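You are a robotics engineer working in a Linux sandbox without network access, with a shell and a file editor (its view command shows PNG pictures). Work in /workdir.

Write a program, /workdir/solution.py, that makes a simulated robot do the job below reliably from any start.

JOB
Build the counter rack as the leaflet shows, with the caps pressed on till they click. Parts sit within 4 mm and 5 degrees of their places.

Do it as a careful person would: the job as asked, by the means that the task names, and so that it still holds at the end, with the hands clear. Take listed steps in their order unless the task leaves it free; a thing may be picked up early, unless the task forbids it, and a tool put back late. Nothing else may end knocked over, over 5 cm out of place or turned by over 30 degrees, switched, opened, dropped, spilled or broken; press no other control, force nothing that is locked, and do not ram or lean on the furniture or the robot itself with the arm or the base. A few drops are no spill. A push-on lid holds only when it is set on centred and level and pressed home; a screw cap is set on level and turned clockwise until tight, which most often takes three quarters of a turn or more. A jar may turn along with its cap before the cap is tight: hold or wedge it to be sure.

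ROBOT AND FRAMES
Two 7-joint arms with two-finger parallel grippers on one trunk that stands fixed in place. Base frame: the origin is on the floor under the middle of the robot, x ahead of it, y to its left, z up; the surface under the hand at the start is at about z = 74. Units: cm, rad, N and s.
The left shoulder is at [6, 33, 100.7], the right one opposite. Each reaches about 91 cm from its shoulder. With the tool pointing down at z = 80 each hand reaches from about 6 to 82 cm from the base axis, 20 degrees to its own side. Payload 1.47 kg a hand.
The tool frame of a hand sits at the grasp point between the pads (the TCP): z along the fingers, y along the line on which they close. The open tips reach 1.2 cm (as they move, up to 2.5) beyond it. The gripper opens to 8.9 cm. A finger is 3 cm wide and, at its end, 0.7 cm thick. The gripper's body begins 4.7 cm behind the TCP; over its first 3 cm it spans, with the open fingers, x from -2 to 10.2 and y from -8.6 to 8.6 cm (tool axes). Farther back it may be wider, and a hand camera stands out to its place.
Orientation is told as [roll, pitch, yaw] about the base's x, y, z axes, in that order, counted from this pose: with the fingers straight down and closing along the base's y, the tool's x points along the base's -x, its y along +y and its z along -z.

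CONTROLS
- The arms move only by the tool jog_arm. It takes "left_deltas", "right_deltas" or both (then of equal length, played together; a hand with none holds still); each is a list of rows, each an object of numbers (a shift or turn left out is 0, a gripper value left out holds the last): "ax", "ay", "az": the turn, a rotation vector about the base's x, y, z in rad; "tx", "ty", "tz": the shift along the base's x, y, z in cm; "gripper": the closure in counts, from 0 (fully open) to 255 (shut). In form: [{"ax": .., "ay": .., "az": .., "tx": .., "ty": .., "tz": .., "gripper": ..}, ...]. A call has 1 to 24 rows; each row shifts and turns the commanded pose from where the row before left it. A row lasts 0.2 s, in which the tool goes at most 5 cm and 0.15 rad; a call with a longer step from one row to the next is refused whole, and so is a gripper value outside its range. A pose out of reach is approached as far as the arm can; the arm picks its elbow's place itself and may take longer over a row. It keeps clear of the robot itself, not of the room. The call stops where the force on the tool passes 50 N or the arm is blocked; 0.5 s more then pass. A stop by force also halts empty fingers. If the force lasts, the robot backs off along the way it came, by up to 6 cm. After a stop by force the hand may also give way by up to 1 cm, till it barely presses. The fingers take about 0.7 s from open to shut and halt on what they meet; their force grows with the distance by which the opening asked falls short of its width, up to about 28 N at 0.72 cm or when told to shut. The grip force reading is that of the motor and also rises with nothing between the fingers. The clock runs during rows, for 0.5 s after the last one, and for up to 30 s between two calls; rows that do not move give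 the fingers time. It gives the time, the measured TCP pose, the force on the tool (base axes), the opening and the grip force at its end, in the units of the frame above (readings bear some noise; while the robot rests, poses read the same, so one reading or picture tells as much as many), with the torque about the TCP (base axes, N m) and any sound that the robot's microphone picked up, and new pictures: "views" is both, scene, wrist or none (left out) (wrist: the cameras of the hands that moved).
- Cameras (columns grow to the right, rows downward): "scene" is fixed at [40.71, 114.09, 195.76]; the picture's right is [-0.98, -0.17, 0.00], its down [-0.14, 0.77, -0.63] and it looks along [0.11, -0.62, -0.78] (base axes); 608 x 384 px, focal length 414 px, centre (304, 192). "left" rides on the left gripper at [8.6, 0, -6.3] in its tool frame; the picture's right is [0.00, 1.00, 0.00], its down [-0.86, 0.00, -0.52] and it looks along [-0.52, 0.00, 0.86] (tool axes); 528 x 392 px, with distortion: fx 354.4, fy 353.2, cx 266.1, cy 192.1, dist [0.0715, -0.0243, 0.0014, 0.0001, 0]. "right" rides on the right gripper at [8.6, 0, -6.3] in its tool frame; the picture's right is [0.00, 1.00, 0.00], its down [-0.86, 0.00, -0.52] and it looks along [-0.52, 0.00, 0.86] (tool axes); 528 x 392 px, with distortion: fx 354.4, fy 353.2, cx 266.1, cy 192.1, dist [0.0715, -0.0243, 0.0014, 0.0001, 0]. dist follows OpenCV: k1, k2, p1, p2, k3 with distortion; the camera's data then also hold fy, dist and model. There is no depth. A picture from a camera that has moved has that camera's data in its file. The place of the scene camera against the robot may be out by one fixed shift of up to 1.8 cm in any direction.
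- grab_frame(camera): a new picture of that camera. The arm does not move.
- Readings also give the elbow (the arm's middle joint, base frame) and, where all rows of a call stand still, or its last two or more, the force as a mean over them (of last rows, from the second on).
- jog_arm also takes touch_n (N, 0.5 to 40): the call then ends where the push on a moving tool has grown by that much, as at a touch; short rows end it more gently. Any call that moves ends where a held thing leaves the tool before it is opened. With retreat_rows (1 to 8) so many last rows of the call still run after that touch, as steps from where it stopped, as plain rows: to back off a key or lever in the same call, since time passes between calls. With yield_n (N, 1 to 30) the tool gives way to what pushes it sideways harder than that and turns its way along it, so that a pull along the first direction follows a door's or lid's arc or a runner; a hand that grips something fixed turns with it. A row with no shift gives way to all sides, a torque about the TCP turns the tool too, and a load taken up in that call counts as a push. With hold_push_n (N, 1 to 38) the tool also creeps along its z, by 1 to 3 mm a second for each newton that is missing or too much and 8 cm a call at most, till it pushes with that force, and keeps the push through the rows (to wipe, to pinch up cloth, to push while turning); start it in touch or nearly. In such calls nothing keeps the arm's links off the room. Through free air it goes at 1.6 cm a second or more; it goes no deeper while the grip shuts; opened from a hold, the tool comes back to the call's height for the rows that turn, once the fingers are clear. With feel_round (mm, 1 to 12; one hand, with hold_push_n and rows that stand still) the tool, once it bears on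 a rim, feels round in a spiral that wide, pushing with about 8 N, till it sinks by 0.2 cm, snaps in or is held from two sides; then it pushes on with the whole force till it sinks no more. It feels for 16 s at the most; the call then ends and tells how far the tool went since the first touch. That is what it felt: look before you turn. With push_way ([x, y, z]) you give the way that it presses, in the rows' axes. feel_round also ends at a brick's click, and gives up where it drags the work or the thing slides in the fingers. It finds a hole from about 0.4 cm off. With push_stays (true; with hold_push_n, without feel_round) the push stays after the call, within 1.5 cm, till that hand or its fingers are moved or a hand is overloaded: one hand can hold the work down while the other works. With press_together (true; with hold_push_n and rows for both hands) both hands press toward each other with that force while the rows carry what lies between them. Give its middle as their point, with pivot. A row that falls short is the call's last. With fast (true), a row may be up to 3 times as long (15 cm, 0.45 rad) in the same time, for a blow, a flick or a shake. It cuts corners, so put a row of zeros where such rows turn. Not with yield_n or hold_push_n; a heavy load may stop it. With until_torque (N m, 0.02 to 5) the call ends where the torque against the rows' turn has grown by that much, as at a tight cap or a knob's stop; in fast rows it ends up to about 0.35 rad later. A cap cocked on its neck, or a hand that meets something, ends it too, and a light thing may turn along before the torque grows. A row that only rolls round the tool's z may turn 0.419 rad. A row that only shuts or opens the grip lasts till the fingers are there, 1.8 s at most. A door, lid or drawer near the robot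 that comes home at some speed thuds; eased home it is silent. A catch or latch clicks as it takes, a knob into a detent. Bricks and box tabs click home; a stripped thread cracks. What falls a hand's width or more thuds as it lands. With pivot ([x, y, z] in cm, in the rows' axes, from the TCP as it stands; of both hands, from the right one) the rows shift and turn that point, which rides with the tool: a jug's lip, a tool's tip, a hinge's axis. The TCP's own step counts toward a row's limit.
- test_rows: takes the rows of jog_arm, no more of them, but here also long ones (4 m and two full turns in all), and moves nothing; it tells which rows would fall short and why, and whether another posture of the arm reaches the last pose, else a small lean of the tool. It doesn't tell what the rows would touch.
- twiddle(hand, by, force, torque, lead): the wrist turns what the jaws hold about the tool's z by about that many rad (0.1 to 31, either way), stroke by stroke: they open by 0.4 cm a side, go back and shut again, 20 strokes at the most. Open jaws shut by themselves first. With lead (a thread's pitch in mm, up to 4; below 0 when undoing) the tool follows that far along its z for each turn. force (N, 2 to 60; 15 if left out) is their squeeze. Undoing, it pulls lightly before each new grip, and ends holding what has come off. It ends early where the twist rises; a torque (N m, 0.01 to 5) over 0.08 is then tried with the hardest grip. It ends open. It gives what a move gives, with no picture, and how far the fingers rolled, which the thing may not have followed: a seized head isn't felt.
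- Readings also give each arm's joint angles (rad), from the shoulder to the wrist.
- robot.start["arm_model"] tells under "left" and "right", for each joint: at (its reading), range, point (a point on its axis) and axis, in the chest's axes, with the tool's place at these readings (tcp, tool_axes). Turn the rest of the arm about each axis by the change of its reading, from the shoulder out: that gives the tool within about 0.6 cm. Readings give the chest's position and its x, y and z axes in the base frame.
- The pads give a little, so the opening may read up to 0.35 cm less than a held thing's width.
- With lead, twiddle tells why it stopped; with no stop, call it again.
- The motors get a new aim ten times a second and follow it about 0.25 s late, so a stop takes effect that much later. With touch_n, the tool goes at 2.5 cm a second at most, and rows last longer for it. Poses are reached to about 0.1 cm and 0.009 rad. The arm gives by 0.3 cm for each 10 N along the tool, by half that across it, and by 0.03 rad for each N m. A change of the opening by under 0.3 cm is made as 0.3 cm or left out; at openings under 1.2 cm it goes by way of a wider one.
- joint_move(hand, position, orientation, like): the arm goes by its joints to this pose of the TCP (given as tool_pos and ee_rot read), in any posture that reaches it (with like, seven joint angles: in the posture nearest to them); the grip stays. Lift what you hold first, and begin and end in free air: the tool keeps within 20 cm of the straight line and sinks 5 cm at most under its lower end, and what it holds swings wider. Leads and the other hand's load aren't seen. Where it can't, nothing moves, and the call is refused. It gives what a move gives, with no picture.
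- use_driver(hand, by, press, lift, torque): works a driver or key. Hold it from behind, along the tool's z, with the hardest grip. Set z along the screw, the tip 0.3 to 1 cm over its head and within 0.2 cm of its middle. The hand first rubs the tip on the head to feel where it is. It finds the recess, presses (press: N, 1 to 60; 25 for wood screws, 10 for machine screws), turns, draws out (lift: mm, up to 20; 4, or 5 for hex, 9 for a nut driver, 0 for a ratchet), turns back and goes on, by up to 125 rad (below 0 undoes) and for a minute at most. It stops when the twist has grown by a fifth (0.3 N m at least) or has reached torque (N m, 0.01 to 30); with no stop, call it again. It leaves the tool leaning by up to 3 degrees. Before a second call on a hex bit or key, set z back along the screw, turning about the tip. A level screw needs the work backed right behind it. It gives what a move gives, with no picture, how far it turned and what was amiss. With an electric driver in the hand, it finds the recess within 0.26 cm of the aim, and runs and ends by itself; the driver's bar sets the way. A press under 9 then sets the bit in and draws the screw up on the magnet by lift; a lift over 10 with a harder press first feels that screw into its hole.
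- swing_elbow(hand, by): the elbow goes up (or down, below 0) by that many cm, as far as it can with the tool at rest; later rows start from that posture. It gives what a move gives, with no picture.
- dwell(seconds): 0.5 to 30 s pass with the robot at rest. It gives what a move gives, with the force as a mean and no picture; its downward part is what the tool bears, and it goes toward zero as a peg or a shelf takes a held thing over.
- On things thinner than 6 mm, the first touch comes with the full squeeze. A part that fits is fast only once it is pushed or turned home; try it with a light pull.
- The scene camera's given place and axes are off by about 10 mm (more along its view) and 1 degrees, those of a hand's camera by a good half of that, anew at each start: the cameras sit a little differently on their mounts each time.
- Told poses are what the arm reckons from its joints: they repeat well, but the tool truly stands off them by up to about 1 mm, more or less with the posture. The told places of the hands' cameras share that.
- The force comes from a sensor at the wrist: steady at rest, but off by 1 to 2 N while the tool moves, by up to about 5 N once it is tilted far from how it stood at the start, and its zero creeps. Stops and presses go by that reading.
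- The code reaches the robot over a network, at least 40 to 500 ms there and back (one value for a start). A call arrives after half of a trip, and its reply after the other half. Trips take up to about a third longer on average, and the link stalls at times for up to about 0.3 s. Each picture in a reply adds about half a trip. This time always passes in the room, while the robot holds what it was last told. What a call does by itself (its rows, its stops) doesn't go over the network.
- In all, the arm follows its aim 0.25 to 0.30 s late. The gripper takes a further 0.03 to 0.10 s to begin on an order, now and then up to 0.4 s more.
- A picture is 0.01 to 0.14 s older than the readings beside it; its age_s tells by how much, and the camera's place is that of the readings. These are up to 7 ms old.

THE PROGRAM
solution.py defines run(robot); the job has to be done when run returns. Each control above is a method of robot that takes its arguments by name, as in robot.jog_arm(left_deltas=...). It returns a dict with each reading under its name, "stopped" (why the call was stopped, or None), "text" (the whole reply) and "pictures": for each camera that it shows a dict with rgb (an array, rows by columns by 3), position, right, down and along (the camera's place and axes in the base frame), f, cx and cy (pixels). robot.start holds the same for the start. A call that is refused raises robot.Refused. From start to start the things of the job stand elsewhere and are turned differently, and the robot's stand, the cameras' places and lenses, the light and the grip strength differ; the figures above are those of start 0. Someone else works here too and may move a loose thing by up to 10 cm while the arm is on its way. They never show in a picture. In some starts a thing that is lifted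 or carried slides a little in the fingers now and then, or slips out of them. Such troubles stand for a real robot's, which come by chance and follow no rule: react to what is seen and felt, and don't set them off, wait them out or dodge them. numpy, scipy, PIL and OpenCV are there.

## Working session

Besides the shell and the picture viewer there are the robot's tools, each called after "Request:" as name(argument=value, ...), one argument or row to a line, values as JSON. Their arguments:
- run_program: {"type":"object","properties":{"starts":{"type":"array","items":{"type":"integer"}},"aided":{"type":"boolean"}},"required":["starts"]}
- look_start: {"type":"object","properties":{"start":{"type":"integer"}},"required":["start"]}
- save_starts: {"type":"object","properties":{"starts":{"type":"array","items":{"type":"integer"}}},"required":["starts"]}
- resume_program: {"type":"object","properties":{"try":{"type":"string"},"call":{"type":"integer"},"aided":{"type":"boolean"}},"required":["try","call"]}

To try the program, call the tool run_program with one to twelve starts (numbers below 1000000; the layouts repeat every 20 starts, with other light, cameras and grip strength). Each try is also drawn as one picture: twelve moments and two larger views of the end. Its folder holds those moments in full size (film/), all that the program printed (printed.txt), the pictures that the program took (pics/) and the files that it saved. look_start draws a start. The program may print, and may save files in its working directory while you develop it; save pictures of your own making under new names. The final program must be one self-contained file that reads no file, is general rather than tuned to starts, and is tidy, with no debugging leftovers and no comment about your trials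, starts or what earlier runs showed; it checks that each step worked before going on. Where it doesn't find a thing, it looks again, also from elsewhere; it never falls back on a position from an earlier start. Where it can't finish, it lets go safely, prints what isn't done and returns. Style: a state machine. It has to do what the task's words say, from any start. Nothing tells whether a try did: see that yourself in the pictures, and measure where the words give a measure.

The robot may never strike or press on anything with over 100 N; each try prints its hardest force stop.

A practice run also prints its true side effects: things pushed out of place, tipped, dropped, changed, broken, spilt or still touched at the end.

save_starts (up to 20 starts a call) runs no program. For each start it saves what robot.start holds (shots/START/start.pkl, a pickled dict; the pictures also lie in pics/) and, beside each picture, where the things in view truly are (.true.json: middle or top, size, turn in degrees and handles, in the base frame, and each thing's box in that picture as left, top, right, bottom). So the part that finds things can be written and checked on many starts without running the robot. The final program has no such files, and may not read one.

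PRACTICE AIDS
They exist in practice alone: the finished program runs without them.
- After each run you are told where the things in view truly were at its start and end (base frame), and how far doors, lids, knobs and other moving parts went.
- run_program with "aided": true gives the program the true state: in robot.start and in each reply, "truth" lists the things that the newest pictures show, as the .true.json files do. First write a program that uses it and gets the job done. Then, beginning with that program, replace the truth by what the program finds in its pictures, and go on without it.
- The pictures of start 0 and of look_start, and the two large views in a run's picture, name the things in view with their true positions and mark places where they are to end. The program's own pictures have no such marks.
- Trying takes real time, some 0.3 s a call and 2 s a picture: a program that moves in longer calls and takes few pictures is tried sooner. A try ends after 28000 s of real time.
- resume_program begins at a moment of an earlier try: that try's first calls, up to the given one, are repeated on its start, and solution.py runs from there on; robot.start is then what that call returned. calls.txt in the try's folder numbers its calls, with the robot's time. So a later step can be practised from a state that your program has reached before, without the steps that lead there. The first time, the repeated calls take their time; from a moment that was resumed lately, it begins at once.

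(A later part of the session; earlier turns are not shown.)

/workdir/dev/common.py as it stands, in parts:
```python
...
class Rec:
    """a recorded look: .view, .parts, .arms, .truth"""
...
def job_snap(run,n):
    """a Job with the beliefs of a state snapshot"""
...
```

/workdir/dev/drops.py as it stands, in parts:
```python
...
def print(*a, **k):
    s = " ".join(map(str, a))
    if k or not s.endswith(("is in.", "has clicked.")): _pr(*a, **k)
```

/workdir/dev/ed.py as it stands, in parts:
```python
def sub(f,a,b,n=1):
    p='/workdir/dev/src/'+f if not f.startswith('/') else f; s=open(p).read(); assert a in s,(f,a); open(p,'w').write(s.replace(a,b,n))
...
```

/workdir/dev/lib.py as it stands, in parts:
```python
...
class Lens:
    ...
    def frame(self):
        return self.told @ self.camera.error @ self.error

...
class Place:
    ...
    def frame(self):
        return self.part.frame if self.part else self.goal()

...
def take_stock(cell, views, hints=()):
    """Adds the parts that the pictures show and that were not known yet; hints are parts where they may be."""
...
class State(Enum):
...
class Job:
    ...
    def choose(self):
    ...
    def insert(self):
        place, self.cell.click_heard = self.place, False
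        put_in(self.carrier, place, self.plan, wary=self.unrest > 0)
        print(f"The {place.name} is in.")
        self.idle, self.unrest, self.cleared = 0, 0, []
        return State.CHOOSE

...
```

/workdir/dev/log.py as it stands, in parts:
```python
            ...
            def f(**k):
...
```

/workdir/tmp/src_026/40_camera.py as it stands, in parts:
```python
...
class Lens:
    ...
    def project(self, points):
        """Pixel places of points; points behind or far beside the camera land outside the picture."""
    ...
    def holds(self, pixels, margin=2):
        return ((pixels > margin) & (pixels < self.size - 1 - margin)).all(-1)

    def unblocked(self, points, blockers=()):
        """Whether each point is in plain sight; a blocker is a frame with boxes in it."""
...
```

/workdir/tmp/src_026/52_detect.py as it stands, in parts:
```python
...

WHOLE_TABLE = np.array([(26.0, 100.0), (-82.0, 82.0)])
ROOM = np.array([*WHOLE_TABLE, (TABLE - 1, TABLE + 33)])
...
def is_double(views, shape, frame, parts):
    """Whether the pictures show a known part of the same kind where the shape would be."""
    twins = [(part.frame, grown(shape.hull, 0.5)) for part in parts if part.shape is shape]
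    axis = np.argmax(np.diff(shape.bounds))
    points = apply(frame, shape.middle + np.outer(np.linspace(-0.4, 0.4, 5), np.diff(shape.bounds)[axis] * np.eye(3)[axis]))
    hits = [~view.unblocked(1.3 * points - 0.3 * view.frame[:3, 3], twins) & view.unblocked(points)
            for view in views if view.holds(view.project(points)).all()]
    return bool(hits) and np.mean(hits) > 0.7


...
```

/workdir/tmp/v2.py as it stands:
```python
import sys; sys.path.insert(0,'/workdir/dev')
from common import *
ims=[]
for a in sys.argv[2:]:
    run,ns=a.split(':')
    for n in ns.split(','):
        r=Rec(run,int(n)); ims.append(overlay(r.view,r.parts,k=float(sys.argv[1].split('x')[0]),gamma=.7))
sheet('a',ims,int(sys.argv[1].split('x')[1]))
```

```bash
cd /workdir && export OMP_NUM_THREADS=1 OPENBLAS_NUM_THREADS=1 && sed -i 's/WHOLE_TABLE = np.array(\[(26.0, 100.0), (-82.0, 82.0)\])/WHOLE_TABLE = np.array([(24.0, 108.0), (-82.0, 82.0)])/' dev/src/52_detect.py && python3 dev/build.py && cat > tmp/st2.py <<'E'
"""st2.py RUN:A:B  take stock again on the looks A<n<=B, then plan"""
import sys,os,time; sys.path.insert(0,'/workdir/dev')
from common import *; import lib as L; from lib import *
np.set_printoptions(precision=2,suppress=True,linewidth=200)
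for arg in sys.argv[1:]:
    run,a,b=arg.split(':'); a,b=int(a),int(b)
    ns=sorted(int(f[:-4]) for f in os.listdir(f'runs/{run}/rec')); ns=[n for n in ns if a<n<=b]
    j=job_snap(run,min(k for k in (int(f[:-4]) for f in os.listdir(f'runs/{run}/snap')) if k>=b)); cell=j.cell
    cams={}; R=[Rec(run,n,cams) for n in ns]; V=[r.view for r in R]
    for x in cell.arms: x.camera=cams.get(x.name,x.camera)
    before=list(cell.parts); t=time.time(); take_stock(cell,V)
    print(arg,'%.0fs'%(time.time()-t),[(p.shape.name,p.centre,p.frame[:3,2]) for p in cell.parts if p not in before])
    for u in (0,2,4):
        j.unrest=u; t=time.time()
        try: s=j.choose()
        except (Lost,Setback) as e: print('  !!',e); continue
        if s is State.NUDGE: p=j.nudge_plan; print('  ',u,s,p.skill.__name__,p.arm.name,p.part.centre,'cost %.1f'%p.cost,p.path[1][:3,3],p.path[-2][:3,3],'z',p.path[1][:3,2],'%.0fs'%(time.time()-t))
        elif s is State.PICK: p=j.pick_plan; print('  ',u,s,p.arm.name,p.part.shape.name,p.part.centre,'cost %.1f'%p.cost,p.tool[:3,3],p.tool[:3,2],p.width,j.clearing,'%.0fs'%(time.time()-t))
        else: print('  ',u,s)
E
python3 tmp/st2.py 026_start109:120:167 026_start109:168:206
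```

```text
026_start109:120:167 11s [('upright', array([97.51, 31.61, 75.  ]), array([ 0.49, -0.87, -0.  ]))]
  !! the upright is out of reach
  !! the upright is out of reach
  !! the upright is out of reach
026_start109:168:206 12s [('upright', array([97.45, 31.63, 75.  ]), array([ 0.49, -0.87,  0.  ]))]
  !! the upright is out of reach
  !! the upright is out of reach
  !! the upright is out of reach
```

```bash
cd /workdir && grep -a -n "!!" runs/026_start111/log.txt | cut -c1-200; dev/sl 026_start111 60 190 200 "move" | head -60
```

```text
111:[111 199s] !! INSERT the upright does not sit right as the far right upright sup 0.39 n 268
162:[172 282s] !! SURVEY not yet found: upright sup 0.18 n 639
454:[444 787s] !! INSERT the deck slipped out of the fingers sup 0.71 n 109
60 jog R [-2.69 2.07 -3.39] -> [39.24 22.17 86.17] F [-.8 -.2 1.2] op 5.55 
61 jog R G255 -> [39.21 22.2 86.18] F [-.7 -.1 1.6] op 2.01 
62 jog R [0 0 4.5] -> [39.23 22.18 90.69] F [-.9 -.4 .1] op 2.01 
62 put right far right upright [72.33 -8.36 75.2] cost 1.5 drop .0 z [.71 0 -.71]
75 jog R [0 0 -3.5] -> [71.67 -8.34 93.35] F [-.2 .5 -1.] op 2.01 
78 jog L G212 -> [64.38 16.26 92.64] F [.7 -.4 .2] op 1.52 
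83 load [79, 82] 83 [-1.01 0 -.73] [-.1 2.5 -1.3] sup .38 n 267
83 work [-.86 -.11 -.76] [-.1 2.1 -.7] 
84 jog R [.33 -.03 .77 0 -.04 .01] -> [71.98 -8.39 94.09] F [-.2 .4 -1.1] op 2.01 
103 load [85, 102] 103 [-.12 .1 .22] [.1 .8 -.1] sup .39 n 268
103 work [.05 0 .18] [-.1 -.2 .4] 
104 jog R [.12 -.1 -.14 0 .01 0] -> [72.09 -8.39 94.] F [-.6 .3 -.7] op 2.01 
105 jog R [0 0 -6.3] -> [72.17 -8.45 88.19] F [-.5 .8 .6] op 2.01 STOP stopped in row 21 (right han 
105 settle True height .18 -> .18 to end [-.09 -.01 -.18] [.1 .2 .1]
106 jog R G166 -> [72.17 -8.45 88.18] F [-.6 .4 .2] op 3.13 
107 jog R [-5.84 0 5.46] -> [70.16 -8.77 89.18] F [-.3 .6 -.1] op 3.13 STOP stopped in row 4 (right hand 
109 seated [108, 109] [-.08 .08 .88] [-.9 -2.1 .7] misfit .97 
111 seated [108, 109, 111] [.03 .01 .42] [-.9 -2.4 0] misfit .53 
111 !! INSERT the upright does not sit right as the far right upright sup .39 n 268
112 jog R [-3.83 .32 4.47 .01 -.01 .01] -> [66.27 -8.51 93.5] F [-.5 .2 -.8] op 3.13 
112 SURVEY cpu 65
150 jog R G212 -> [46.14 -38.97 115.03] F [-.2 .3 -.1] op 1.52 
172 faint beam [40.94 -2.21 75.1] [128, 133, 137, 144, 146, 149, 152, 155, 157, 159, 162, 165, 168, 170, 172] sup .00 n 337 GONE
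172 stock [128, 172] b[44.6 -7.3 75.1]
172 !! SURVEY not yet found: upright sup .18 n 639
172 SURVEY cpu 107
```

```bash
cd /workdir && export OMP_NUM_THREADS=1 OPENBLAS_NUM_THREADS=1 && dev/sl 026_start111 172 260 200 "move" | head -24; python3 tmp/v2.py 0.62x4 026_start111:102,109,111,128,133,157,168,172
```

```text
172 faint beam [40.94 -2.21 75.1] [128, 133, 137, 144, 146, 149, 152, 155, 157, 159, 162, 165, 168, 170, 172] sup .00 n 337 GONE
172 stock [128, 172] b[44.6 -7.3 75.1]
172 !! SURVEY not yet found: upright sup .18 n 639
172 SURVEY cpu 107
214 stock [179, 214] u[86.1 19. 76.6][.1 1. -.2]
214 pick left upright [41.92 30.76 84.75] cost 3.4 at [1.38 0 12.88] z [-.71 0 -.71] y [0 -1. 0] 2.0
217 jog L G94 -> [48.24 33.83 92.53] F [.6 .2 .2] op 5.55 
218 loose upright [.4 .14 0] [0 0 .1] sup .61 n 115 
219 jog L [-1.65 -.83 -2.26] -> [46.6 32.95 90.3] F [.5 .2 .2] op 5.55 
220 jog L [-3.06 -1.47 -3.39] -> [43.53 31.46 86.89] F [.7 0 .1] op 5.55 
221 jog L G255 -> [43.54 31.51 86.91] F [.6 .2 0] op 2.01 
222 jog L [0 0 4.5] -> [43.53 31.54 91.41] F [.4 .3 -1.3] op 2.01 
222 put left far right upright [71.26 -9. 75.2] cost 2.2 drop .0 z [-.03 -.71 -.71]
229 load [225, 228] 229 [-.13 -.41 .01] [-.5 -.3 -2.5] sup .49 n 263
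229 work [-.09 -.32 .02] [-.3 -.2 -.6] 
230 jog L [.16 .35 .01 0 0 .01] -> [71.5 -7.3 97.59] F [.5 0 -1.3] op 2.01 
231 jog L [0 0 -3.5] -> [71.47 -7.22 94.06] F [.5 .1 -1.2] op 2.01 
236 load [232, 235] 236 [.09 .02 -.03] [-.1 0 .9] sup .54 n 346
236 work [.1 .04 -.03] [-.2 .1 .8] 
237 jog L [-.02 -.09 .06 0 0 -.01] -> [71.45 -7.36 94.13] F [.6 .1 -1.1] op 2.01 
238 jog L [0 0 -6.3] -> [71.43 -7.38 88.34] F [.3 .2 .2] op 2.01 STOP stopped in row 21 (left hand 
238 settle True height .15 -> .15 to end [-.03 .01 -.15] [0 .2 0]
239 jog L G166 -> [71.43 -7.38 88.34] F [.5 .1 .1] op 3.13 
240 jog L [.23 5.6 5.7] -> [71.7 -1.76 93.97] F [.7 .3 -.3] op 3.13 
```

View /workdir/tmp/a.png

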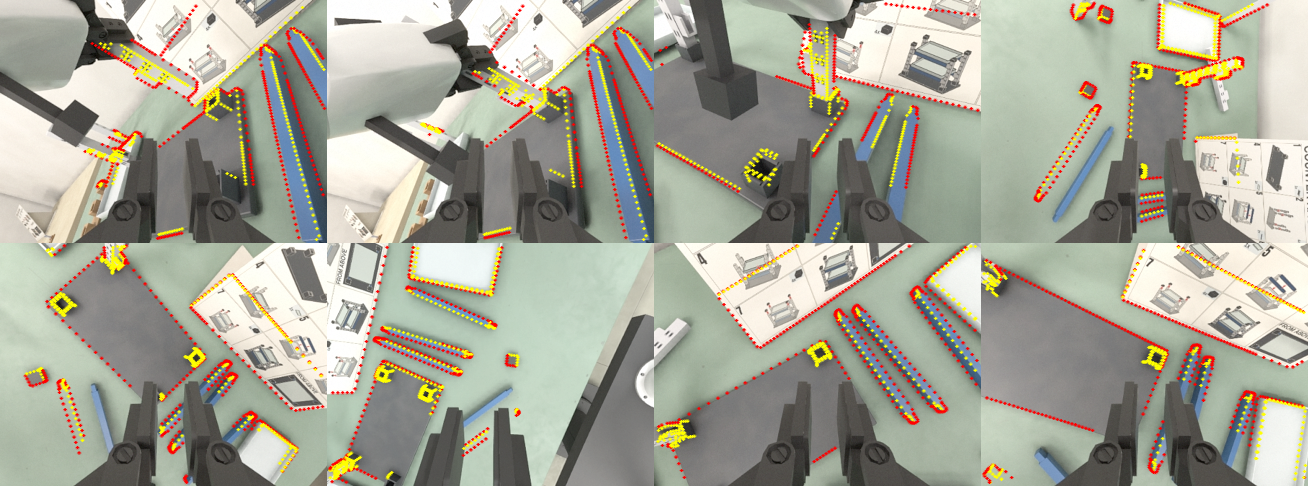

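```bash
cd /workdir && for r in 100 106; do for n in $(grep -a "!!.*slipped" runs/026_start$r/log.txt | sed 's/^\[\([0-9]*\).*/\1/'); do echo "== $r $n"; dev/sl 026_start$r $((n-6)) $n 150 | tail -8; done; done
```

```text
== 100 98
94 move L -> [83.41 16.78 117.79] F [.4 -1.3 -2.5] op 2.01 
95 move L -> [81.16 19.28 120.57] F [.4 -.9 -2.4] op 2.01 
96 move L -> [78.67 21.66 122.39] F [.7 -1.5 -2.2] op 2.01 
97 move L -> [73.07 25.5 123.25] F [.5 -1.5 -2.2] op 2.01 
97 OTHER POSTURE [.79 .09 -.63 1.75 -1.81 .48 -1.36] [.86 -.09 -.56 2.24 -2.38 .45 -.68] [.78 .01 -.56 1.97 -2.07 .47 -1.06]
98 move L -> [69.36 22.4 115.2] F [-.2 -1.7 -3.7] op .0 STOP stopped (left hand): the held thing left the tool; the commanded pose is now the measured
98 !! INSERT the upright slipped out of the fingers sup .37 n 66
98 SURVEY cpu 54
== 100 190
186 jog L [-.04 -.02 -3.2] -> [65.95 59.86 81.75] F [-.2 .1 -.2] op 5.62 
187 jog L [0 0 -4.8] -> [65.97 59.87 76.92] F [-.1 .4 -.1] op 5.62 
188 jog L G255 -> [65.97 59.87 76.92] F [-.1 .3 .1] op 2.01 
189 jog L [0 0 4.5] -> [65.89 59.93 81.47] F [.1 .3 -1.4] op 2.01 
189 handover from left at [-.71 0 12.21] z [.71 0 -.71] y [0 1. 0]
190 move L -> [66.64 44.87 92.36] F [.3 -1.4 1.] op .0 STOP stopped (left hand): the held thing left the tool; the commanded pose is now the measured 
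190 !! HAND_OVER the upright slipped out of the fingers sup .64 n 78
190 SURVEY cpu 80
== 100 299
294 jog L G94 -> [62.02 64.05 82.22] F [-1.1 -.5 0] op 5.59 
295 loose upright [-.07 -.02 .39] [-.6 .1 0] sup .73 n 116 
296 jog L [.44 -2.31 -1.88 -.01 0 0] -> [62.43 61.73 80.36] F [-1. -.3 -.1] op 5.59 
297 jog L [.74 -3.54 -3.15] -> [63.2 58.17 77.23] F [-1.1 -.1 .1] op 5.59 
298 jog L G255 -> [63.21 58.16 77.2] F [-1.1 -.6 0] op 2.01 
299 jog L [0 0 4.5] -> [63.26 58.13 80.83] F [-1.1 -.2 .1] op .0 STOP stopped in row 3 (left hand): the held thing left the tool; the commanded pose i
299 !! PICK the upright slipped out of the fingers sup .73 n 116
299 SURVEY cpu 122
== 100 392
387 jog R G112 -> [53.53 -14.78 84.22] F [.3 -.1 0] op 5.05 
388 loose beam [-.22 .05 0] [0 0 .1] sup .70 n 111 
389 jog R [1.38 -.04 -2.77] -> [54.83 -14.73 81.47] F [.3 -.1 0] op 5.05 
390 jog R [2.4 -.12 -4.16] -> [57.31 -14.85 77.29] F [.1 .1 .1] op 5.05 
391 jog R G255 -> [57.31 -14.88 77.3] F [.4 .2 .6] op 1.41 
392 jog R [0 0 4.5] -> [57.31 -14.91 80.7] F [.4 -.3 -.1] op .0 STOP stopped in row 3 (right hand): the held thing left the tool; the commanded pose i
392 !! PICK the beam slipped out of the fingers sup .70 n 111
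392 SURVEY cpu 145
== 106 155
151 jog L [0 0 4.5] -> [89.75 20.48 99.22] F [0 .7 -1.5] op 2.0 
151 handover from left at [0 .97 10.06] z [0 -.97 -.26] y [1. 0 0]
152 move R -> [53.75 -17.24 108.16] F [0 -.5 .5] op 1.52 
153 move R -> [46.79 -39.54 111.37] F [0 .1 -.1] op 1.52 
154 move L -> [85.42 15.51 104.76] F [0 .6 -1.4] op 2.0 
155 move L -> [79.37 10.12 109.78] F [-.1 .5 -.2] op .0 STOP stopped (left hand): the held thing left the tool; the commanded pose is now the measured
155 !! HAND_OVER the upright slipped out of the fingers sup .45 n 49
155 SURVEY cpu 58
```

```bash
cd /workdir && for r in 102 106; do for n in $(grep -a "!!.*cap" runs/026_start$r/log.txt | sed 's/^\[\([0-9]*\).*/\1/'); do echo "== $r $n"; dev/sl 026_start$r $((n-14)) $n 170 move | tail -8; done; done; grep -a stock runs/026_start102/log.txt | cut -c1-400
```

```text
== 102 37
27 pick left cap [85.42 9.26 74.9] cost 28.7 at [-1.83 0 2.83] z [.71 0 -.71] y [0 -1. 0] 2.7
32 jog L G74 -> [77.95 9.27 82.47] F [-1.1 -.3 -.2] op 6.33 
33 loose cap [-.05 -.02 0] [0 0 .1] sup .87 n 26 
34 jog L [2.21 -.02 -2.26] -> [80.14 9.24 80.26] F [-1.6 -.1 -.4] op 6.33 
35 jog L [3.39 .01 -3.39] -> [83.56 9.25 76.78] F [-1.2 .2 -.2] op 6.33 
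36 jog L G255 -> [83.52 9.21 76.77] F [-1.2 .2 -.5] op .0 
37 jog L G73 -> [83.53 9.22 76.81] F [-1.6 .1 -.3] op 6.33 
37 !! PICK the left hand did not get hold of the cap sup .87 n 26
== 102 41
37 jog L G73 -> [83.53 9.22 76.81] F [-1.6 .1 -.3] op 6.33 
37 !! PICK the left hand did not get hold of the cap sup .87 n 26
38 jog L [-3.39 -.01 3.39] -> [80.15 9.19 80.19] F [-1.4 .1 -.8] op 6.33 
39 jog L [-2.21 .02 2.26] -> [77.97 9.26 82.45] F [-1. .6 -.2] op 6.33 
39 pick left cap [85.37 9.24 74.9] cost 27.4 at [-1.83 0 2.83] z [.71 0 -.71] y [0 -1. 0] 2.7
40 jog L G74 -> [77.98 9.24 82.46] F [-1.4 .3 -.7] op 6.33 
41 !! PICK the cap is no longer where it was sup .01 n 26
41 SURVEY cpu 42
== 102 791
791 stock [754, 791]
791 !! SURVEY not yet found: cap sup .46 n 29
791 SURVEY cpu 186
== 102 883
876 jog L [0 0 -2.] -> [59.47 18.35 99.75] F [.3 .7 .9] op .0 STOP stopped in row 2 (left hand) 
877 jog L push24 -> [59.75 18.31 99.62] F [-1.9 1. 23.9] op .0 heard: snap
878 jog L [-.26 .08 1.25 .01 .02 0] -> [59.37 18.45 99.63] F [1. .4 6.7] op .0 
879 jog L [.15 -.07 6.19 0 -.01 0] -> [59.37 18.39 105.41] F [.1 .9 .7] op .0 
879 pick left cap [50.6 11.68 74.9] cost 3.2 at [-.56 0 3.11] z [.26 0 -.97] y [0 1. 0] 2.7
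882 jog L G74 -> [48.1 10.92 84.82] F [-.8 .5 .5] op 6.33 
883 !! PICK the cap is no longer where it was sup .00 n 26
883 SURVEY cpu 200
== 102 959
952 jog R [-.99 -5.58 5.65] -> [57.53 -44. 82.82] F [.3 0 .2] op 3.84 
953 loose cap [-.16 .07 0] [0 0 -.1] sup .59 n 29 
953 pick right cap [58.75 -36.57 75.35] cost 3.0 at [0 1.72 1.46] z [0 -.97 -.26] y [-1. 0 0] 2.7
958 jog R G74 -> [59.24 -34.02 84.85] F [1. -.4 -.2] op 6.33 
959 cap flipped [58.76 -36.65 75.35] [959] [0 -1. 0]
959 loose cap [.34 1.69 0] [-176.8 33.7 0] sup .77 n 26 
959 !! PICK the cap has been shifted sup .77 n 26
959 SURVEY cpu 209
== 106 673
665 pick left cap [40 20.69 74.9] cost 3.1 at [0 -.56 3.11] z [0 .26 -.97] y [1. 0 0] 2.7
668 jog L G74 -> [40.14 18.1 84.83] F [.3 .4 -.4] op 6.32 
669 loose cap [.1 -.07 0] [0 0 .2] sup .72 n 26 
670 jog L [.07 .76 -3.09] -> [40.25 18.85 81.7] F [.1 .5 -.3] op 6.32 
671 jog L [-.07 1.24 -4.64] -> [40.13 20.09 77.12] F [.2 .4 -.3] op 6.32 
672 jog L G255 -> [40.15 20.09 77.15] F [.1 .5 -.4] op .0 
673 jog L G74 -> [40.15 20.09 77.15] F [.2 .2 -.5] op 6.32 
673 !! PICK the left hand did not get hold of the cap sup .72 n 26
== 106 726
719 jog L [0 0 -2.] -> [72.68 18.59 100.2] F [-.5 1.2 .2] op .0 STOP stopped in row 2 (left hand) 
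720 jog L push24 -> [72.86 18.45 100.04] F [-1.3 2.5 22.9] op .0 heard: snap
721 jog L [-.26 .09 1.03 .01 .03 0] -> [72.48 18.55 100.04] F [.1 .7 14.] op .0 
722 jog L [-1.99 .05 5.52 0 -.01 .01] -> [70.37 18.69 104.17] F [-.4 1. -.5] op .0 
722 pick left cap [40.1 20.62 74.9] cost 4.1 at [0 -1.09 2.89] z [0 .5 -.87] y [-1. 0 0] 2.7
725 jog L G74 -> [40.4 15.54 83.77] F [-.1 .5 -.6] op 6.32 
726 !! PICK the cap is no longer where it was sup .00 n 26
726 SURVEY cpu 175
[27 35s]   stock [3, 27] d[ 45.7 -48.5  75.4] d[64.8 31.3 75.4] b[ 66.3 -20.1  75.1] b[ 55.5 -30.8  75.1] b[ 65.1 -25.5  75.1] b[ 36.  -12.   75.1] h[66.1 49.4 75.5] l[ 89.6 -21.5  79.5][0.8 0.  0.6] u[79.7 39.9 84.8] u[81.7 33.7 84.8] u[47.9 33.  84.8] u[58.7 35.3 77.8][ 0. -1.  0.] c[49.2 13.9 74.9] c[51.8  4.2 74.9] c[85.4  9.3 74.9] c[42.2 47.  74.9]
[84 139s]   stock [50, 84] c[51.8  4.2 74.9]
[679 1094s]   stock [636, 679] c[50.6 11.7 74.9] c[85.7 -0.5 74.9]
[733 1178s]   stock [704, 733] c[84.1 -3.6 74.9]
[791 1269s]   stock [754, 791]
[825 1323s]   stock [798, 825] c[50.6 11.7 74.9]
[920 1458s]   stock [890, 920] c[83.3 -8.4 75.4][1. 0. 0.]
[1003 1583s]   stock [965, 1003] c[ 58.8 -36.7  75.4][-0. -1. -0.]
```

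```bash
cd /workdir && dev/sl 026_start102 41 90 170 move | tail -8; echo ...;  dev/sl 026_start102 625 1010 170 "move|G212|load|work|settle|seated|rack|press|push" | cut -c1-150 | head -120
```

```text
84 cap flipped [51.79 4.25 74.9] [50, 52, 54, 56, 58, 60, 62, 64, 69, 74, 76, 78, 81, 84] [0 0 1.]
84 stock [50, 84] c[51.8 4.2 74.9]
84 pick left upright [47.91 32.97 84.75] cost 3.2 at [0 -.5 22.08] z [0 .26 -.97] y [1. 0 0] 2.0
86 jog L G94 -> [45.38 33.23 103.79] F [-.2 .6 .3] op 5.57 
87 loose upright [.11 -.04 0] [0 0 .1] sup .42 n 73 
88 jog L [.93 -.12 -3.09] -> [46.23 33.1 100.69] F [-.2 .7 .4] op 5.57 
89 jog L [1.24 -.1 -4.64] -> [47.52 33.01 96.09] F [-.2 1. .5] op 5.57 
90 jog L G255 -> [47.5 33. 96.04] F [-.4 .2 .3] op 1.99 
...
625 jog R [2.5 2.5 -3.54] -> [51.38 3.75 79.56] F [-.3 .5 .7] op .0 
626 jog R [0 0 -2.3] -> [51.44 3.74 78.57] F [-.4 .4 1.4] op .0 STOP stopped in row 3 (right hand 
628 jog R [0 0 4.] -> [49.25 11.39 82.19] F [-.1 .5 .7] op .0 
628 SURVEY cpu 157
679 faint cap [51.78 4.22 74.9] [636, 639, 641, 643, 645, 648, 651, 653, 655, 657, 659, 664, 666, 674, 679] sup .00 n 183 GONE
679 stock [636, 679] c[50.6 11.7 74.9] c[85.7 -.5 74.9]
679 NUDGE cpu 165
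679 nudge drag right cap [85.75 -.49 74.9] cost 8.7 from [85.11 -1.59 78.18] to [80.2 -19.94 78.18] z [.45 .78 -.42]
689 jog R G255 -> [82.85 -5.44 81.24] F [-.4 .8 1.] op .0 
690 jog R [2.27 3.92 -2.11] -> [85.1 -1.63 79.18] F [-.5 .5 1.3] op .0 
691 jog R [0 0 -2.3] -> [85.19 -1.67 78.13] F [-.4 .4 1.8] op .0 STOP stopped in row 3 (right hand 
693 jog R [0 0 4.] -> [80.13 -20.02 80.03] F [-.3 .4 1.5] op .0 
693 SURVEY cpu 165
733 stock [704, 733] c[84.1 -3.6 74.9]
733 NUDGE cpu 172
733 nudge drag right cap [84.15 -3.65 74.9] cost 7.0 from [83.51 -4.75 78.18] to [74.01 -21.2 78.18] z [.45 .78 -.42]
743 jog R G255 -> [81.16 -8.64 81.32] F [-.3 .5 1.1] op .0 
744 jog R [2.27 3.92 -2.11] -> [83.47 -4.78 79.13] F [-.4 .5 1.2] op .0 
745 jog R [0 0 -2.3] -> [83.52 -4.78 78.14] F [-.2 .3 1.8] op .0 STOP stopped in row 3 (right hand 
747 jog R [0 0 4.] -> [73.97 -21.24 80.15] F [-.4 .4 1.] op .0 
747 SURVEY cpu 172
791 stock [754, 791]
791 !! SURVEY not yet found: cap sup .46 n 29
791 SURVEY cpu 186
825 cap flipped [50.62 11.67 74.9] [798, 800, 802, 804, 806, 809, 811, 813, 815, 817, 819, 821, 823, 825] [0 0 1.]
825 stock [798, 825] c[50.6 11.7 74.9]
825 pick left cap [50.6 11.68 74.9] cost 17.7 at [0 0 2.78] z [0 0 -1.] y [-1. 0 0] 2.7
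829 jog L G74 -> [50.59 11.7 84.8] F [0 .3 .4] op 6.27 
830 loose cap [.01 -.08 0] [0 0 .4] sup .85 n 26 
831 jog L [.01 -.08 -3.2 0 0 .01] -> [50.62 11.68 81.62] F [.2 1. .6] op 6.27 
832 jog L [0 0 -4.8] -> [50.64 11.65 76.72] F [-.1 .9 1.] op 6.27 
833 jog L G255 -> [50.64 11.65 76.73] F [0 .8 .8] op 2.72 
834 jog L [0 0 4.5] -> [50.65 11.57 81.34] F [-.1 .9 .4] op 2.72 
834 put left cap of the near left upright [59.47 18.39 95.4] cost 1.9 drop .0 z [0 0 -1.]
848 jog L [.04 -.04 0 0 0 .02] -> [59.53 18.4 104.13] F [-.1 .6 .7] op 2.72 
849 jog L [0 0 -3.9] -> [59.51 18.36 100.2] F [0 .7 .4] op 2.72 
864 jog L [-.01 -.02 .03] -> [59.55 18.4 100.22] F [-.2 .7 .5] op 2.69 
865 jog L [0 0 -2.4] -> [59.62 18.38 98.28] F [-.7 .7 1.] op 2.69 STOP stopped in row 8 (left hand) 
866 jog L G146 -> [59.52 18.4 98.25] F [-.1 .7 .5] op 3.81 
867 jog L [-.03 0 7.] -> [59.53 18.43 105.26] F [-.1 .7 .5] op 3.81 
869 PRESS cpu 199
873 jog L G255 -> [59.52 18.38 105.81] F [-.1 .6 .6] op .0 
875 jog L [-.03 .01 -4.95] -> [59.5 18.38 100.84] F [-.1 .5 .6] op .0 
876 jog L [0 0 -2.] -> [59.47 18.35 99.75] F [.3 .7 .9] op .0 STOP stopped in row 2 (left hand) 
878 jog L [-.26 .08 1.25 .01 .02 0] -> [59.37 18.45 99.63] F [1. .4 6.7] op .0 
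879 jog L [.15 -.07 6.19 0 -.01 0] -> [59.37 18.39 105.41] F [.1 .9 .7] op .0 
879 pick left cap [50.6 11.68 74.9] cost 3.2 at [-.56 0 3.11] z [.26 0 -.97] y [0 1. 0] 2.7
882 jog L G74 -> [48.1 10.92 84.82] F [-.8 .5 .5] op 6.33 
883 !! PICK the cap is no longer where it was sup .00 n 26
883 SURVEY cpu 200
920 cap flipped [83.28 -8.4 75.35] [890, 892, 894, 896, 898, 901, 903, 905, 907, 909, 911, 913, 915, 917, 920] [1. 0 0]
920 stock [890, 920] c[83.3 -8.4 75.4][1. 0 0]
920 pick right cap [83.32 -8.42 75.35] cost 33.6 at [1.83 0 -.83] z [-.71 0 .71] y [0 1. 0] 2.7
930 jog R G120 -> [81.01 -15.36 82.9] F [.3 0 .5] op 4.68 
931 loose cap [-.14 .08 0] [0 0 .4] sup .44 n 30 
932 jog R [.62 2.22 -2.26 0 0 .01] -> [81.55 -13.15 80.56] F [.4 -.1 .7] op 4.68 
933 jog R [1.07 3.22 -3.39] -> [82.58 -10.01 77.14] F [.3 -.2 .5] op 4.68 
934 jog R G255 -> [82.59 -10 77.17] F [.3 -.2 .6] op 2.69 
935 jog R [0 0 4.5] -> [82.65 -10.03 81.63] F [.3 0 .3] op 2.69 
935 put right table [58.75 -37.53 75.35] cost 1.3 drop .0 z [.13 .69 -.71]
948 jog R [-.05 0 .08] -> [58.57 -38.3 83.27] F [.2 -.3 .4] op 2.69 
949 jog R [0 0 -4.5] -> [58.5 -38.39 78.74] F [.2 -.2 .4] op 2.69 
950 jog R [0 0 -1.8] -> [58.51 -38.4 77.17] F [.1 -.2 .9] op 2.69 STOP stopped in row 6 (right hand 
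951 jog R G146 -> [58.5 -38.4 77.17] F [.4 -.2 .5] op 3.84 
952 jog R [-.99 -5.58 5.65] -> [57.53 -44. 82.82] F [.3 0 .2] op 3.84 
953 loose cap [-.16 .07 0] [0 0 -.1] sup .59 n 29 
953 pick right cap [58.75 -36.57 75.35] cost 3.0 at [0 1.72 1.46] z [0 -.97 -.26] y [-1. 0 0] 2.7
958 jog R G74 -> [59.24 -34.02 84.85] F [1. -.4 -.2] op 6.33 
959 cap flipped [58.76 -36.65 75.35] [959] [0 -1. 0]
959 loose cap [.34 1.69 0] [-176.8 33.7 0] sup .77 n 26 
959 !! PICK the cap has been shifted sup .77 n 26
959 SURVEY cpu 209
1003 stock [965, 1003] c[58.8 -36.7 75.4][0 -1. 0]
1003 pick right cap [58.76 -36.68 75.35] cost 3.4 at [0 -1.54 1.89] z [0 .87 -.5] y [-1. 0 0] 2.7
1008 jog R G74 -> [57.82 -41.62 83.82] F [.6 -.3 .1] op 6.36 
1009 loose cap [-.01 .09 0] [0 0 -.2] sup .66 n 14 
1010 jog R [.27 1.66 -2.77] -> [58.11 -39.89 81.03] F [.6 -.1 .3] op 6.36 
```

```bash
cd /workdir && dev/sl 026_start103 0 1010 130 "move|jog|load|work|seated|rack|loose|faint" | cut -c1-130 | head -75; grep -a -c "OTHER POSTURE" runs/026_start1*/log.txt | tr '\n' ' '; grep -a -c "REFUSED" runs/026_start1*/log.txt | tr '\n' ' '
```

```text
0 SURVEY cpu 1
26 stock [3, 26] d[76.5 26.7 75.4] d[65.9 -49.9 75.4] b[69.1 -25.7 75.1] b[71. -36. 75.1] b[70.7 -21.4 75.1] b[64.8 -30.7 75.1] h[
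26 pick left upright [56.91 14.58 84.75] cost 26.4 at [0 .87 12.] z [0 -.87 -.5] y [-1. 0 0] 2.0
34 put left table [40.68 1.78 74.] cost .5 drop .0 z [.7 .51 -.5]
48 settle True height -.06 -> -.06 to end [.04 .03 .06] [.1 -.1 0]
51 pick left cap [87.43 2.24 74.9] cost 29.9 at [0 1.83 2.83] z [0 -.71 -.71] y [-1. 0 0] 2.7
62 put left table [41.37 -36.72 74.] cost 1.3 drop .0 z [.21 -.68 -.71]
74 settle True height -.04 -> -.04 to end [-.05 .04 .04] [.3 .1 -.1]
77 pick left upright [40.37 1.8 84.75] cost 2.4 at [0 -.71 12.21] z [0 .71 -.71] y [-1. 0 0] 2.0
86 put left far left upright [77.61 13.43 75.2] cost 1.6 drop .0 z [.71 0 -.71]
101 settle True height .10 -> .10 to end [-.07 -.06 -.1] [-.2 0 -.1]
105 pick left upright [41.82 38.32 84.75] cost 2.9 at [0 .87 12.] z [0 -.87 -.5] y [1. 0 0] 2.0
115 put left far right upright [77.47 -13.48 75.2] cost 2.2 drop .0 z [.86 0 -.5]
131 settle True height .27 -> .27 to end [-.01 .06 -.27] [.1 0 .2]
135 pick left upright [56.27 30.83 84.75] cost 2.2 at [0 -.71 12.21] z [0 .71 -.71] y [-1. 0 0] 2.0
145 put left near left upright [64.68 13.54 75.2] cost 1.4 drop .0 z [.71 0 -.71]
156 settle True height .08 -> .08 to end [-.03 -.02 -.08] [.1 0 -.1]
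160 pick left upright [80.23 50.28 84.75] cost 8.8 at [-.87 0 20.7] z [.87 0 -.5] y [0 1. 0] 2.0
168 handover from left at [0 .97 10.06] z [0 -.97 -.26] y [1. 0 0]
186 put right near right upright [64.48 -13.46 75.2] cost 1.5 drop .0 z [.97 -.01 -.26]
200 settle True height .01 -> .01 to end [0 .08 -.01] [.1 -.1 .2]
234 pick right beam [64.81 -30.72 75.1] cost 13.0 at [-9.25 0 2.16] z [.5 0 -.87] y [0 1. 0] 1.4
241 handover from right at [4. 1.6 0] z [0 -1. 0] y [0 0 -1.]
270 put left lower far beam [77.63 .1 81.21] cost 5.6 drop 1.2 z [1. 0 0]
348 settle True height .03 -> -.02 to end [-.05 .06 .02] [-.5 -1.2 -.3]
359 pick right beam [70.97 -35.99 75.1] cost 3.2 at [-4. 0 1.75] z [0 0 -1.] y [0 -1. 0] 1.4
367 put right lower near beam [64.62 .03 81.2] cost 1.6 drop .0 z [0 0 -1.]
391 settle True height .06 -> .08 to end [.12 -.15 -.08] [0 .7 .3]
398 pick right deck [65.86 -49.91 75.4] cost 3.7 at [-.37 7.05 4.32] z [.17 0 -.98] y [0 -1. 0] .3
406 put right lower deck [71.16 .04 81.59] cost 1.6 drop .0 z [0 .17 -.98]
450 settle True height -.00 -> .00 to end [.01 -.01 0] [0 .7 .2]
458 pick right beam [69.15 -25.68 75.1] cost 9.9 at [-8. 0 1.75] z [0 0 -1.] y [0 -1. 0] 1.4
468 handover from right at [5.59 1.54 0] z [.26 -.97 0] y [0 0 -1.]
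494 put left upper far beam [77.44 .08 91.7] cost 2.0 drop .0 z [.97 .26 0]
499 OTHER POSTURE [.17 -.29 -.48 1.97 -.13 1.43 1.81] [.85 .06 -.25 1.81 -.53 .65 .81] [.6 .06 .01 1.81 -.56 .66 .83]
525 settle True height .07 -> .08 to end [-.05 -.15 -.08] [0 .3 0]
531 pick right beam [70.66 -21.36 75.1] cost 2.9 at [0 0 1.75] z [0 0 -1.] y [0 -1. 0] 1.4
539 put right upper near beam [64.59 -.08 91.7] cost 1.1 drop .0 z [0 0 -1.]
565 settle True height .16 -> .24 to end [.25 .01 -.24] [0 .5 -.2]
572 pick left deck [76.51 26.66 75.4] cost 8.4 at [-10.65 -.62 3.85] z [0 -.64 -.77] y [-1. 0 0] .3
580 put left upper deck [71.15 .04 92.14] cost 1.9 drop .0 z [.64 0 -.77]
602 OTHER POSTURE [.82 .43 .14 .55 -.64 1.9 .73] [.88 .43 -.07 .5 -.41 1.92 .54] [.78 .44 .18 .49 -.56 1.94 .58]
603 OTHER POSTURE [.78 .44 .18 .49 -.56 1.94 .58] [.87 .44 -.15 .44 -.26 1.96 .38] [.77 .45 .13 .41 -.44 1.99 .42]
604 OTHER POSTURE [.77 .45 .13 .41 -.44 1.99 .42] [.87 .44 -.23 .39 -.1 1.99 .22] [.73 .43 .17 .39 -.37 2. .29]
605 OTHER POSTURE [.73 .43 .17 .39 -.37 2. .29] [.86 .44 -.32 .34 .05 2.03 .06] [.7 .42 .21 .37 -.3 2.02 .14]
606 OTHER POSTURE [.7 .42 .21 .37 -.3 2.02 .14] [.86 .44 -.4 .29 .2 2.06 -.1] [.75 .43 .04 .3 -.12 2.05 -.04]
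609 OTHER POSTURE [.67 .38 .03 .43 .01 1.99 -.18] [.75 .4 -.34 .42 .31 2. -.3] [.6 .38 .05 .44 .07 1.98 -.24]
610 OTHER POSTURE [.6 .38 .05 .44 .07 1.98 -.24] [.75 .39 -.47 .46 .45 1.98 -.39] [.61 .37 -.12 .46 .25 1.96 -.34]
656 OTHER POSTURE [.45 .56 -.16 .42 .3 1.67 -.6] [.2 .67 -.01 .16 .44 1.79 -.45] [.18 .43 .07 .61 .38 1.6 -.51]
703 settle True height -.09 -> -.07 to end [-.03 .09 .07] [-.6 .7 0]
717 OTHER POSTURE [.24 .52 .63 .41 -.52 1.6 -.52] [.13 .37 .27 .39 -.35 1.35 -.45] [.03 .38 .53 .41 -.53 1.35 -.41]
770 pick left cap [51.23 -1.74 74.9] cost 3.4 at [-1.09 0 2.89] z [.5 0 -.87] y [0 -1. 0] 2.7
784 put left cap of the far left upright [77.66 13.34 95.4] cost 2.5 drop .0 z [.5 -.01 -.86]
798 settle True height .14 -> .14 to end [-.08 0 -.14] [-.1 .3 .1]
802 PRESS cpu 149
802 press left cap of the far left upright [77.71 13.27 96.3] cost 3.7 z [.42 0 -.91] lean 25
810 pick right cap [55.35 -7.33 74.9] cost 3.4 at [0 -1.09 2.89] z [0 .5 -.87] y [1. 0 0] 2.7
818 put right cap of the far right upright [77.61 -13.61 95.4] cost 2.5 drop .0 z [.5 0 -.87]
832 settle True height .10 -> .10 to end [-.07 -.02 -.1] [-.1 .5 .1]
836 PRESS cpu 152
836 press right cap of the far right upright [77.68 -13.43 96.3] cost 3.7 z [.42 0 -.91] lean 25
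844 pick right cap [41.39 -36.78 74.9] cost 3.3 at [0 1.09 2.89] z [0 -.5 -.87] y [1. 0 0] 2.7
852 put right cap of the near left upright [64.64 13.31 95.4] cost 2.7 drop .0 z [.5 0 -.87]
872 settle False height 1.42 -> 1.43 to end [.03 -.04 -1.43] [-.3 .4 1.]
887 OTHER POSTURE [-.37 -.04 .28 1.48 .1 2.06 -.35] [-.64 .05 .52 1.35 .23 2.11 -.53] [-.39 .05 .26 1.34 .23 2.11 -.54]
904 settle True height .14 -> .14 to end [-.08 -.1 -.14] [-.2 .2 -.2]
908 PRESS cpu 162
908 press left cap of the near left upright [64.45 13.36 96.3] cost 1.7 z [0 0 -1.] lean 0
924 pick right cap [56.37 -.17 74.9] cost 4.0 at [-1.09 0 2.89] z [.5 0 -.87] y [0 1. 0] 2.7
932 put right cap of the near right upright [64.59 -13.49 95.4] cost 2.0 drop .0 z [.5 0 -.87]
944 settle True height .11 -> .11 to end [-.03 .01 -.11] [0 -.1 -.2]
948 PRESS cpu 165
948 press right cap of the near right upright [64.54 -13.46 96.3] cost 1.0 z [0 0 -1.] lean 0
956 INSPECT cpu 165
966 LEAVE cpu 167
runs/026_start100/log.txt:3 runs/026_start101/log.txt:3 runs/026_start102/log.txt:0 runs/026_start103/log.txt:11 runs/026_start104/log.txt:3 runs/026_start105/log.txt:1 runs/026_start106/log.txt:2 runs/026_start107/log.txt:3 runs/026_start108/log.txt:0 runs/026_start109/log.txt:0 runs/026_start110/log.txt:0 runs/026_start111/log.txt:4 runs/026_start100/log.txt:4 runs/026_start101/log.txt:2 runs/026_start102/log.txt:0 runs/026_start103/log.txt:38 runs/026_start104/log.txt:0 runs/026_start105/log.txt:2 runs/026_start106/log.txt:2 runs/026_start107/log.txt:0 runs/026_start108/log.txt:0 runs/026_start109/log.txt:0 runs/026_start110/log.txt:1 runs/026_start111/log.txt:0 
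```

```bash
cd /workdir && dev/sl 026_start103 580 770 170 "faint" | awk 'BEGIN{p=""} {k=$2; if(k=="move"){m++; last=$0; next} if(m){print "   ("m" moves) " substr(last,1,60); m=0} print}' | cut -c1-170 | head -90
```

```text
580 jog L [0 0 4.5] -> [65.87 24.77 82.34] F [.6 .1 -2.] op .33 
580 put left upper deck [71.15 .04 92.14] cost 1.9 drop .0 z [.64 0 -.77]
   (14 moves) 594 move R -> [57.24 -1.53 133.7] F [-.5 .3 .9] op 2.52 
594 REFUSED joint_move it found no way there; nothing moved
594 REFUSED joint_move it found no way there; nothing moved
   (1 moves) 595 move R -> [49.33 1.47 134.31] F [0 .5 .5] op 2.52 
595 REFUSED joint_move it found no way there; nothing moved
595 REFUSED joint_move it found no way there; nothing moved
595 REFUSED joint_move it found no way there; nothing moved
595 REFUSED joint_move it found no way there; nothing moved
   (1 moves) 596 move R -> [46.88 1.98 133.37] F [.2 .4 1.2] op 2.52 
596 REFUSED joint_move it found no way there; nothing moved
596 REFUSED joint_move it found no way there; nothing moved
   (1 moves) 597 move R -> [45.27 1.56 133.13] F [-.7 .2 .9] op 2.52 
597 REFUSED joint_move it found no way there; nothing moved
   (1 moves) 598 move R -> [47.19 2.09 131.58] F [-.3 .6 .8] op 2.52 
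598 REFUSED joint_move it found no way there; nothing moved
   (1 moves) 599 move R -> [51.54 2.77 133.7] F [-.3 -.3 .7] op 2.52 
599 REFUSED joint_move it found no way there; nothing moved
599 REFUSED joint_move it found no way there; nothing moved
   (3 moves) 602 move R -> [50.22 -.73 132.27] F [-.2 -.5 1.6] op 2.52 
602 OTHER POSTURE [.82 .43 .14 .55 -.64 1.9 .73] [.88 .43 -.07 .5 -.41 1.92 .54] [.78 .44 .18 .49 -.56 1.94 .58]
   (1 moves) 603 move R -> [49.34 -1.07 132.35] F [.2 0 .5] op 2.52 
603 OTHER POSTURE [.78 .44 .18 .49 -.56 1.94 .58] [.87 .44 -.15 .44 -.26 1.96 .38] [.77 .45 .13 .41 -.44 1.99 .42]
   (1 moves) 604 move R -> [48.08 -1.23 132.8] F [.1 .2 .7] op 2.52 
604 OTHER POSTURE [.77 .45 .13 .41 -.44 1.99 .42] [.87 .44 -.23 .39 -.1 1.99 .22] [.73 .43 .17 .39 -.37 2. .29]
   (1 moves) 605 move R -> [46.73 -.96 133.5] F [.1 -.2 .6] op 2.52 
605 OTHER POSTURE [.73 .43 .17 .39 -.37 2. .29] [.86 .44 -.32 .34 .05 2.03 .06] [.7 .42 .21 .37 -.3 2.02 .14]
   (1 moves) 606 move R -> [45.17 -.72 134.49] F [-.1 .1 .6] op 2.52 
606 OTHER POSTURE [.7 .42 .21 .37 -.3 2.02 .14] [.86 .44 -.4 .29 .2 2.06 -.1] [.75 .43 .04 .3 -.12 2.05 -.04]
   (3 moves) 609 move R -> [44.87 -.6 134.47] F [-.1 .2 .2] op 2.52 
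609 OTHER POSTURE [.67 .38 .03 .43 .01 1.99 -.18] [.75 .4 -.34 .42 .31 2. -.3] [.6 .38 .05 .44 .07 1.98 -.24]
   (1 moves) 610 move R -> [45.82 -1.15 134.37] F [-.1 .3 .9] op 2.52 
610 OTHER POSTURE [.6 .38 .05 .44 .07 1.98 -.24] [.75 .39 -.47 .46 .45 1.98 -.39] [.61 .37 -.12 .46 .25 1.96 -.34]
   (9 moves) 619 move R -> [61.6 -20.14 126.24] F [-.4 .4 .7] op 2.52 
620 jog R G212 -> [61.62 -20.12 126.23] F [-.3 .6 .9] op 1.53 
   (7 moves) 628 move R -> [49.83 1.42 134.04] F [-.3 .3 1.7] op 1.53 
628 REFUSED joint_move it found no way there; nothing moved
628 REFUSED joint_move it found no way there; nothing moved
628 REFUSED joint_move it found no way there; nothing moved
628 REFUSED joint_move it found no way there; nothing moved
   (1 moves) 629 move R -> [50.79 1.69 132.95] F [-.9 .6 .2] op 1.53 
629 REFUSED joint_move it found no way there; nothing moved
   (1 moves) 630 move R -> [51.52 1.91 132.02] F [-.2 .2 1.1] op 1.53 
630 REFUSED joint_move it found no way there; nothing moved
630 REFUSED joint_move it found no way there; nothing moved
630 REFUSED joint_move it found no way there; nothing moved
   (7 moves) 637 move R -> [65.9 -17.28 127.5] F [-.1 .8 .6] op 1.53 
639 load [621, 638] 639 [.54 -.02 -.14] [-1. -.5 -.5] sup .72 n 84
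639 work [.52 .04 -.19] [-1. .6 -.4] 
640 jog L [-.47 -.12 .01 .01 0 .01] -> [71.46 -10.73 105.32] F [0 .1 -2.5] op .33 
   (12 moves) 653 move R -> [53.93 6.86 127.51] F [.4 -.3 .3] op 1.53 
653 REFUSED joint_move it found no way there; nothing moved
653 REFUSED joint_move it found no way there; nothing moved
653 REFUSED joint_move it found no way there; nothing moved
653 REFUSED joint_move it found no way there; nothing moved
653 REFUSED joint_move it found no way there; nothing moved
653 REFUSED joint_move it found no way there; nothing moved
653 REFUSED joint_move it found no way there; nothing moved
653 REFUSED joint_move it found no way there; nothing moved
653 REFUSED joint_move it found no way there; nothing moved
653 REFUSED joint_move it found no way there; nothing moved
653 REFUSED joint_move it found no way there; nothing moved
   (3 moves) 656 move R -> [61.46 -4.1 130.67] F [.2 -.1 0] op 1.53 
656 OTHER POSTURE [.45 .56 -.16 .42 .3 1.67 -.6] [.2 .67 -.01 .16 .44 1.79 -.45] [.18 .43 .07 .61 .38 1.6 -.51]
   (8 moves) 664 move R -> [58.75 -22.24 123.96] F [-.7 .6 1.] op 1.53 
666 load [641, 665] 666 [.1 0 -.07] [-.3 -.2 -.2] sup .74 n 77
666 work [-.01 -.06 -.01] [-.1 .7 0] 
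667 jog L [-.04 -.02 0 0 -.01 0] -> [71.43 -10.76 105.36] F [.2 .1 -2.3] op .33 
668 jog L [0 0 -7.4] -> [71.44 -10.77 97.86] F [.1 .2 -2.7] op .33 
   (14 moves) 683 move R -> [72.11 -21.79 109.5] F [-.4 .3 1.] op 1.53 
685 load [676, 684] 685 [.13 .09 -.05] [.2 -.9 -.2] sup .57 n 124
685 work [.04 -.06 -.2] [-.8 -1.5 -.3] 
686 jog L [.13 -.01 0 .01 .03 0] -> [71.55 -10.78 97.88] F [.1 .1 -2.7] op .33 
687 jog L [0 0 -1.89] -> [71.54 -10.78 96.2] F [-.4 0 .1] op .33 
   (13 moves) 701 move R -> [71.95 -22.06 113.8] F [-.2 .6 .6] op 1.53 
703 load [695, 702] 703 [.08 .03 .07] [.4 -.5 .2] sup .67 n 103
703 work [0 -.03 .02] [.5 -.4 .2] 
703 settle True height -.09 -> -.07 to end [-.03 .09 .07] [-.6 .7 0]
704 jog L G214 -> [71.55 -10.84 96.18] F [-.4 0 0] op 1.41 
705 jog L [-2.53 -.13 3.1] -> [68.98 -10.88 99.05] F [.2 .3 0] op 1.41 
   (1 moves) 707 move R -> [62.48 -12.85 134.65] F [.3 .2 .5] op 1.53 
707 REFUSED joint_move it found no way there; nothing moved
   (6 moves) 713 move R -> [58.75 -.45 122.5] F [.3 -.2 .4] op 1.53 
713 REFUSED joint_move it found no way there; nothing moved
   (3 moves) 716 move R -> [54.5 4.03 124.87] F [.8 0 .3] op 1.53 
716 REFUSED joint_move it found no way there; nothing moved
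716 REFUSED joint_move it found no way there; nothing moved
   (1 moves) 717 move R -> [62.6 -8.52 136.84] F [.1 .4 .6] op 1.53 
717 OTHER POSTURE [.24 .52 .63 .41 -.52 1.6 -.52] [.13 .37 .27 .39 -.35 1.35 -.45] [.03 .38 .53 .41 -.53 1.35 -.41]
```

```bash
cd /workdir && export OMP_NUM_THREADS=1 OPENBLAS_NUM_THREADS=1 && cat dev/ed.py && python3 - <<'E'
import sys; sys.path.insert(0,'dev')
from ed import *
sub('52_detect.py','''    hits = [~view.unblocked(1.3 * points - 0.3 * view.frame[:3, 3], twins) & view.unblocked(points)
            for view in views if view.holds(view.project(points)).all()]
    return bool(hits) and np.mean(hits) > 0.7''','''    hits = [hit for view in views if view.holds(view.project(points)).all()
            for hit in ~view.unblocked(1.3 * points - 0.3 * view.frame[:3, 3], twins)]
    return bool(hits) and np.mean(hits) > 0.7''')
E
sed -n 1,112p dev/src/40_camera.py | grep -n "def unblocked" -A12
```

```text
def sub(f,a,b,n=1):
    p='/workdir/dev/src/'+f if not f.startswith('/') else f; s=open(p).read(); assert a in s,(f,a); open(p,'w').write(s.replace(a,b,n))
def cut(f,a,b,new):
    """replace from the start of a up to (not including) b; b None = end of file"""
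    p='/workdir/dev/src/'+f; s=open(p).read(); i=s.index(a); j=len(s) if b is None else s.index(b,i+1); open(p,'w').write(s[:i]+new+s[j:])
75:    def unblocked(self, points, blockers=()):
76-        """Whether each point is in plain sight; a blocker is a frame with boxes in it."""
77-        eye = self.frame[:3, 3]
78-        free = np.ones(len(points), bool)
79-        if not len(points):
80-            return free
81-        middle = points.mean(0)
82-        ray, spread = middle - eye, norm(points - middle).max()
83-        for frame, boxes in [*self.blockers, *blockers]:
84-            low, high = boxes[:, :, 0].min(0), boxes[:, :, 1].max(0)
85-            offset = apply(frame, (low + high) / 2) - eye
86-            if norm(offset - np.clip(offset @ ray / (ray @ ray), 0, 1) * ray) < spread + norm(high - low) / 2:
87-                back = inverse(frame)
```

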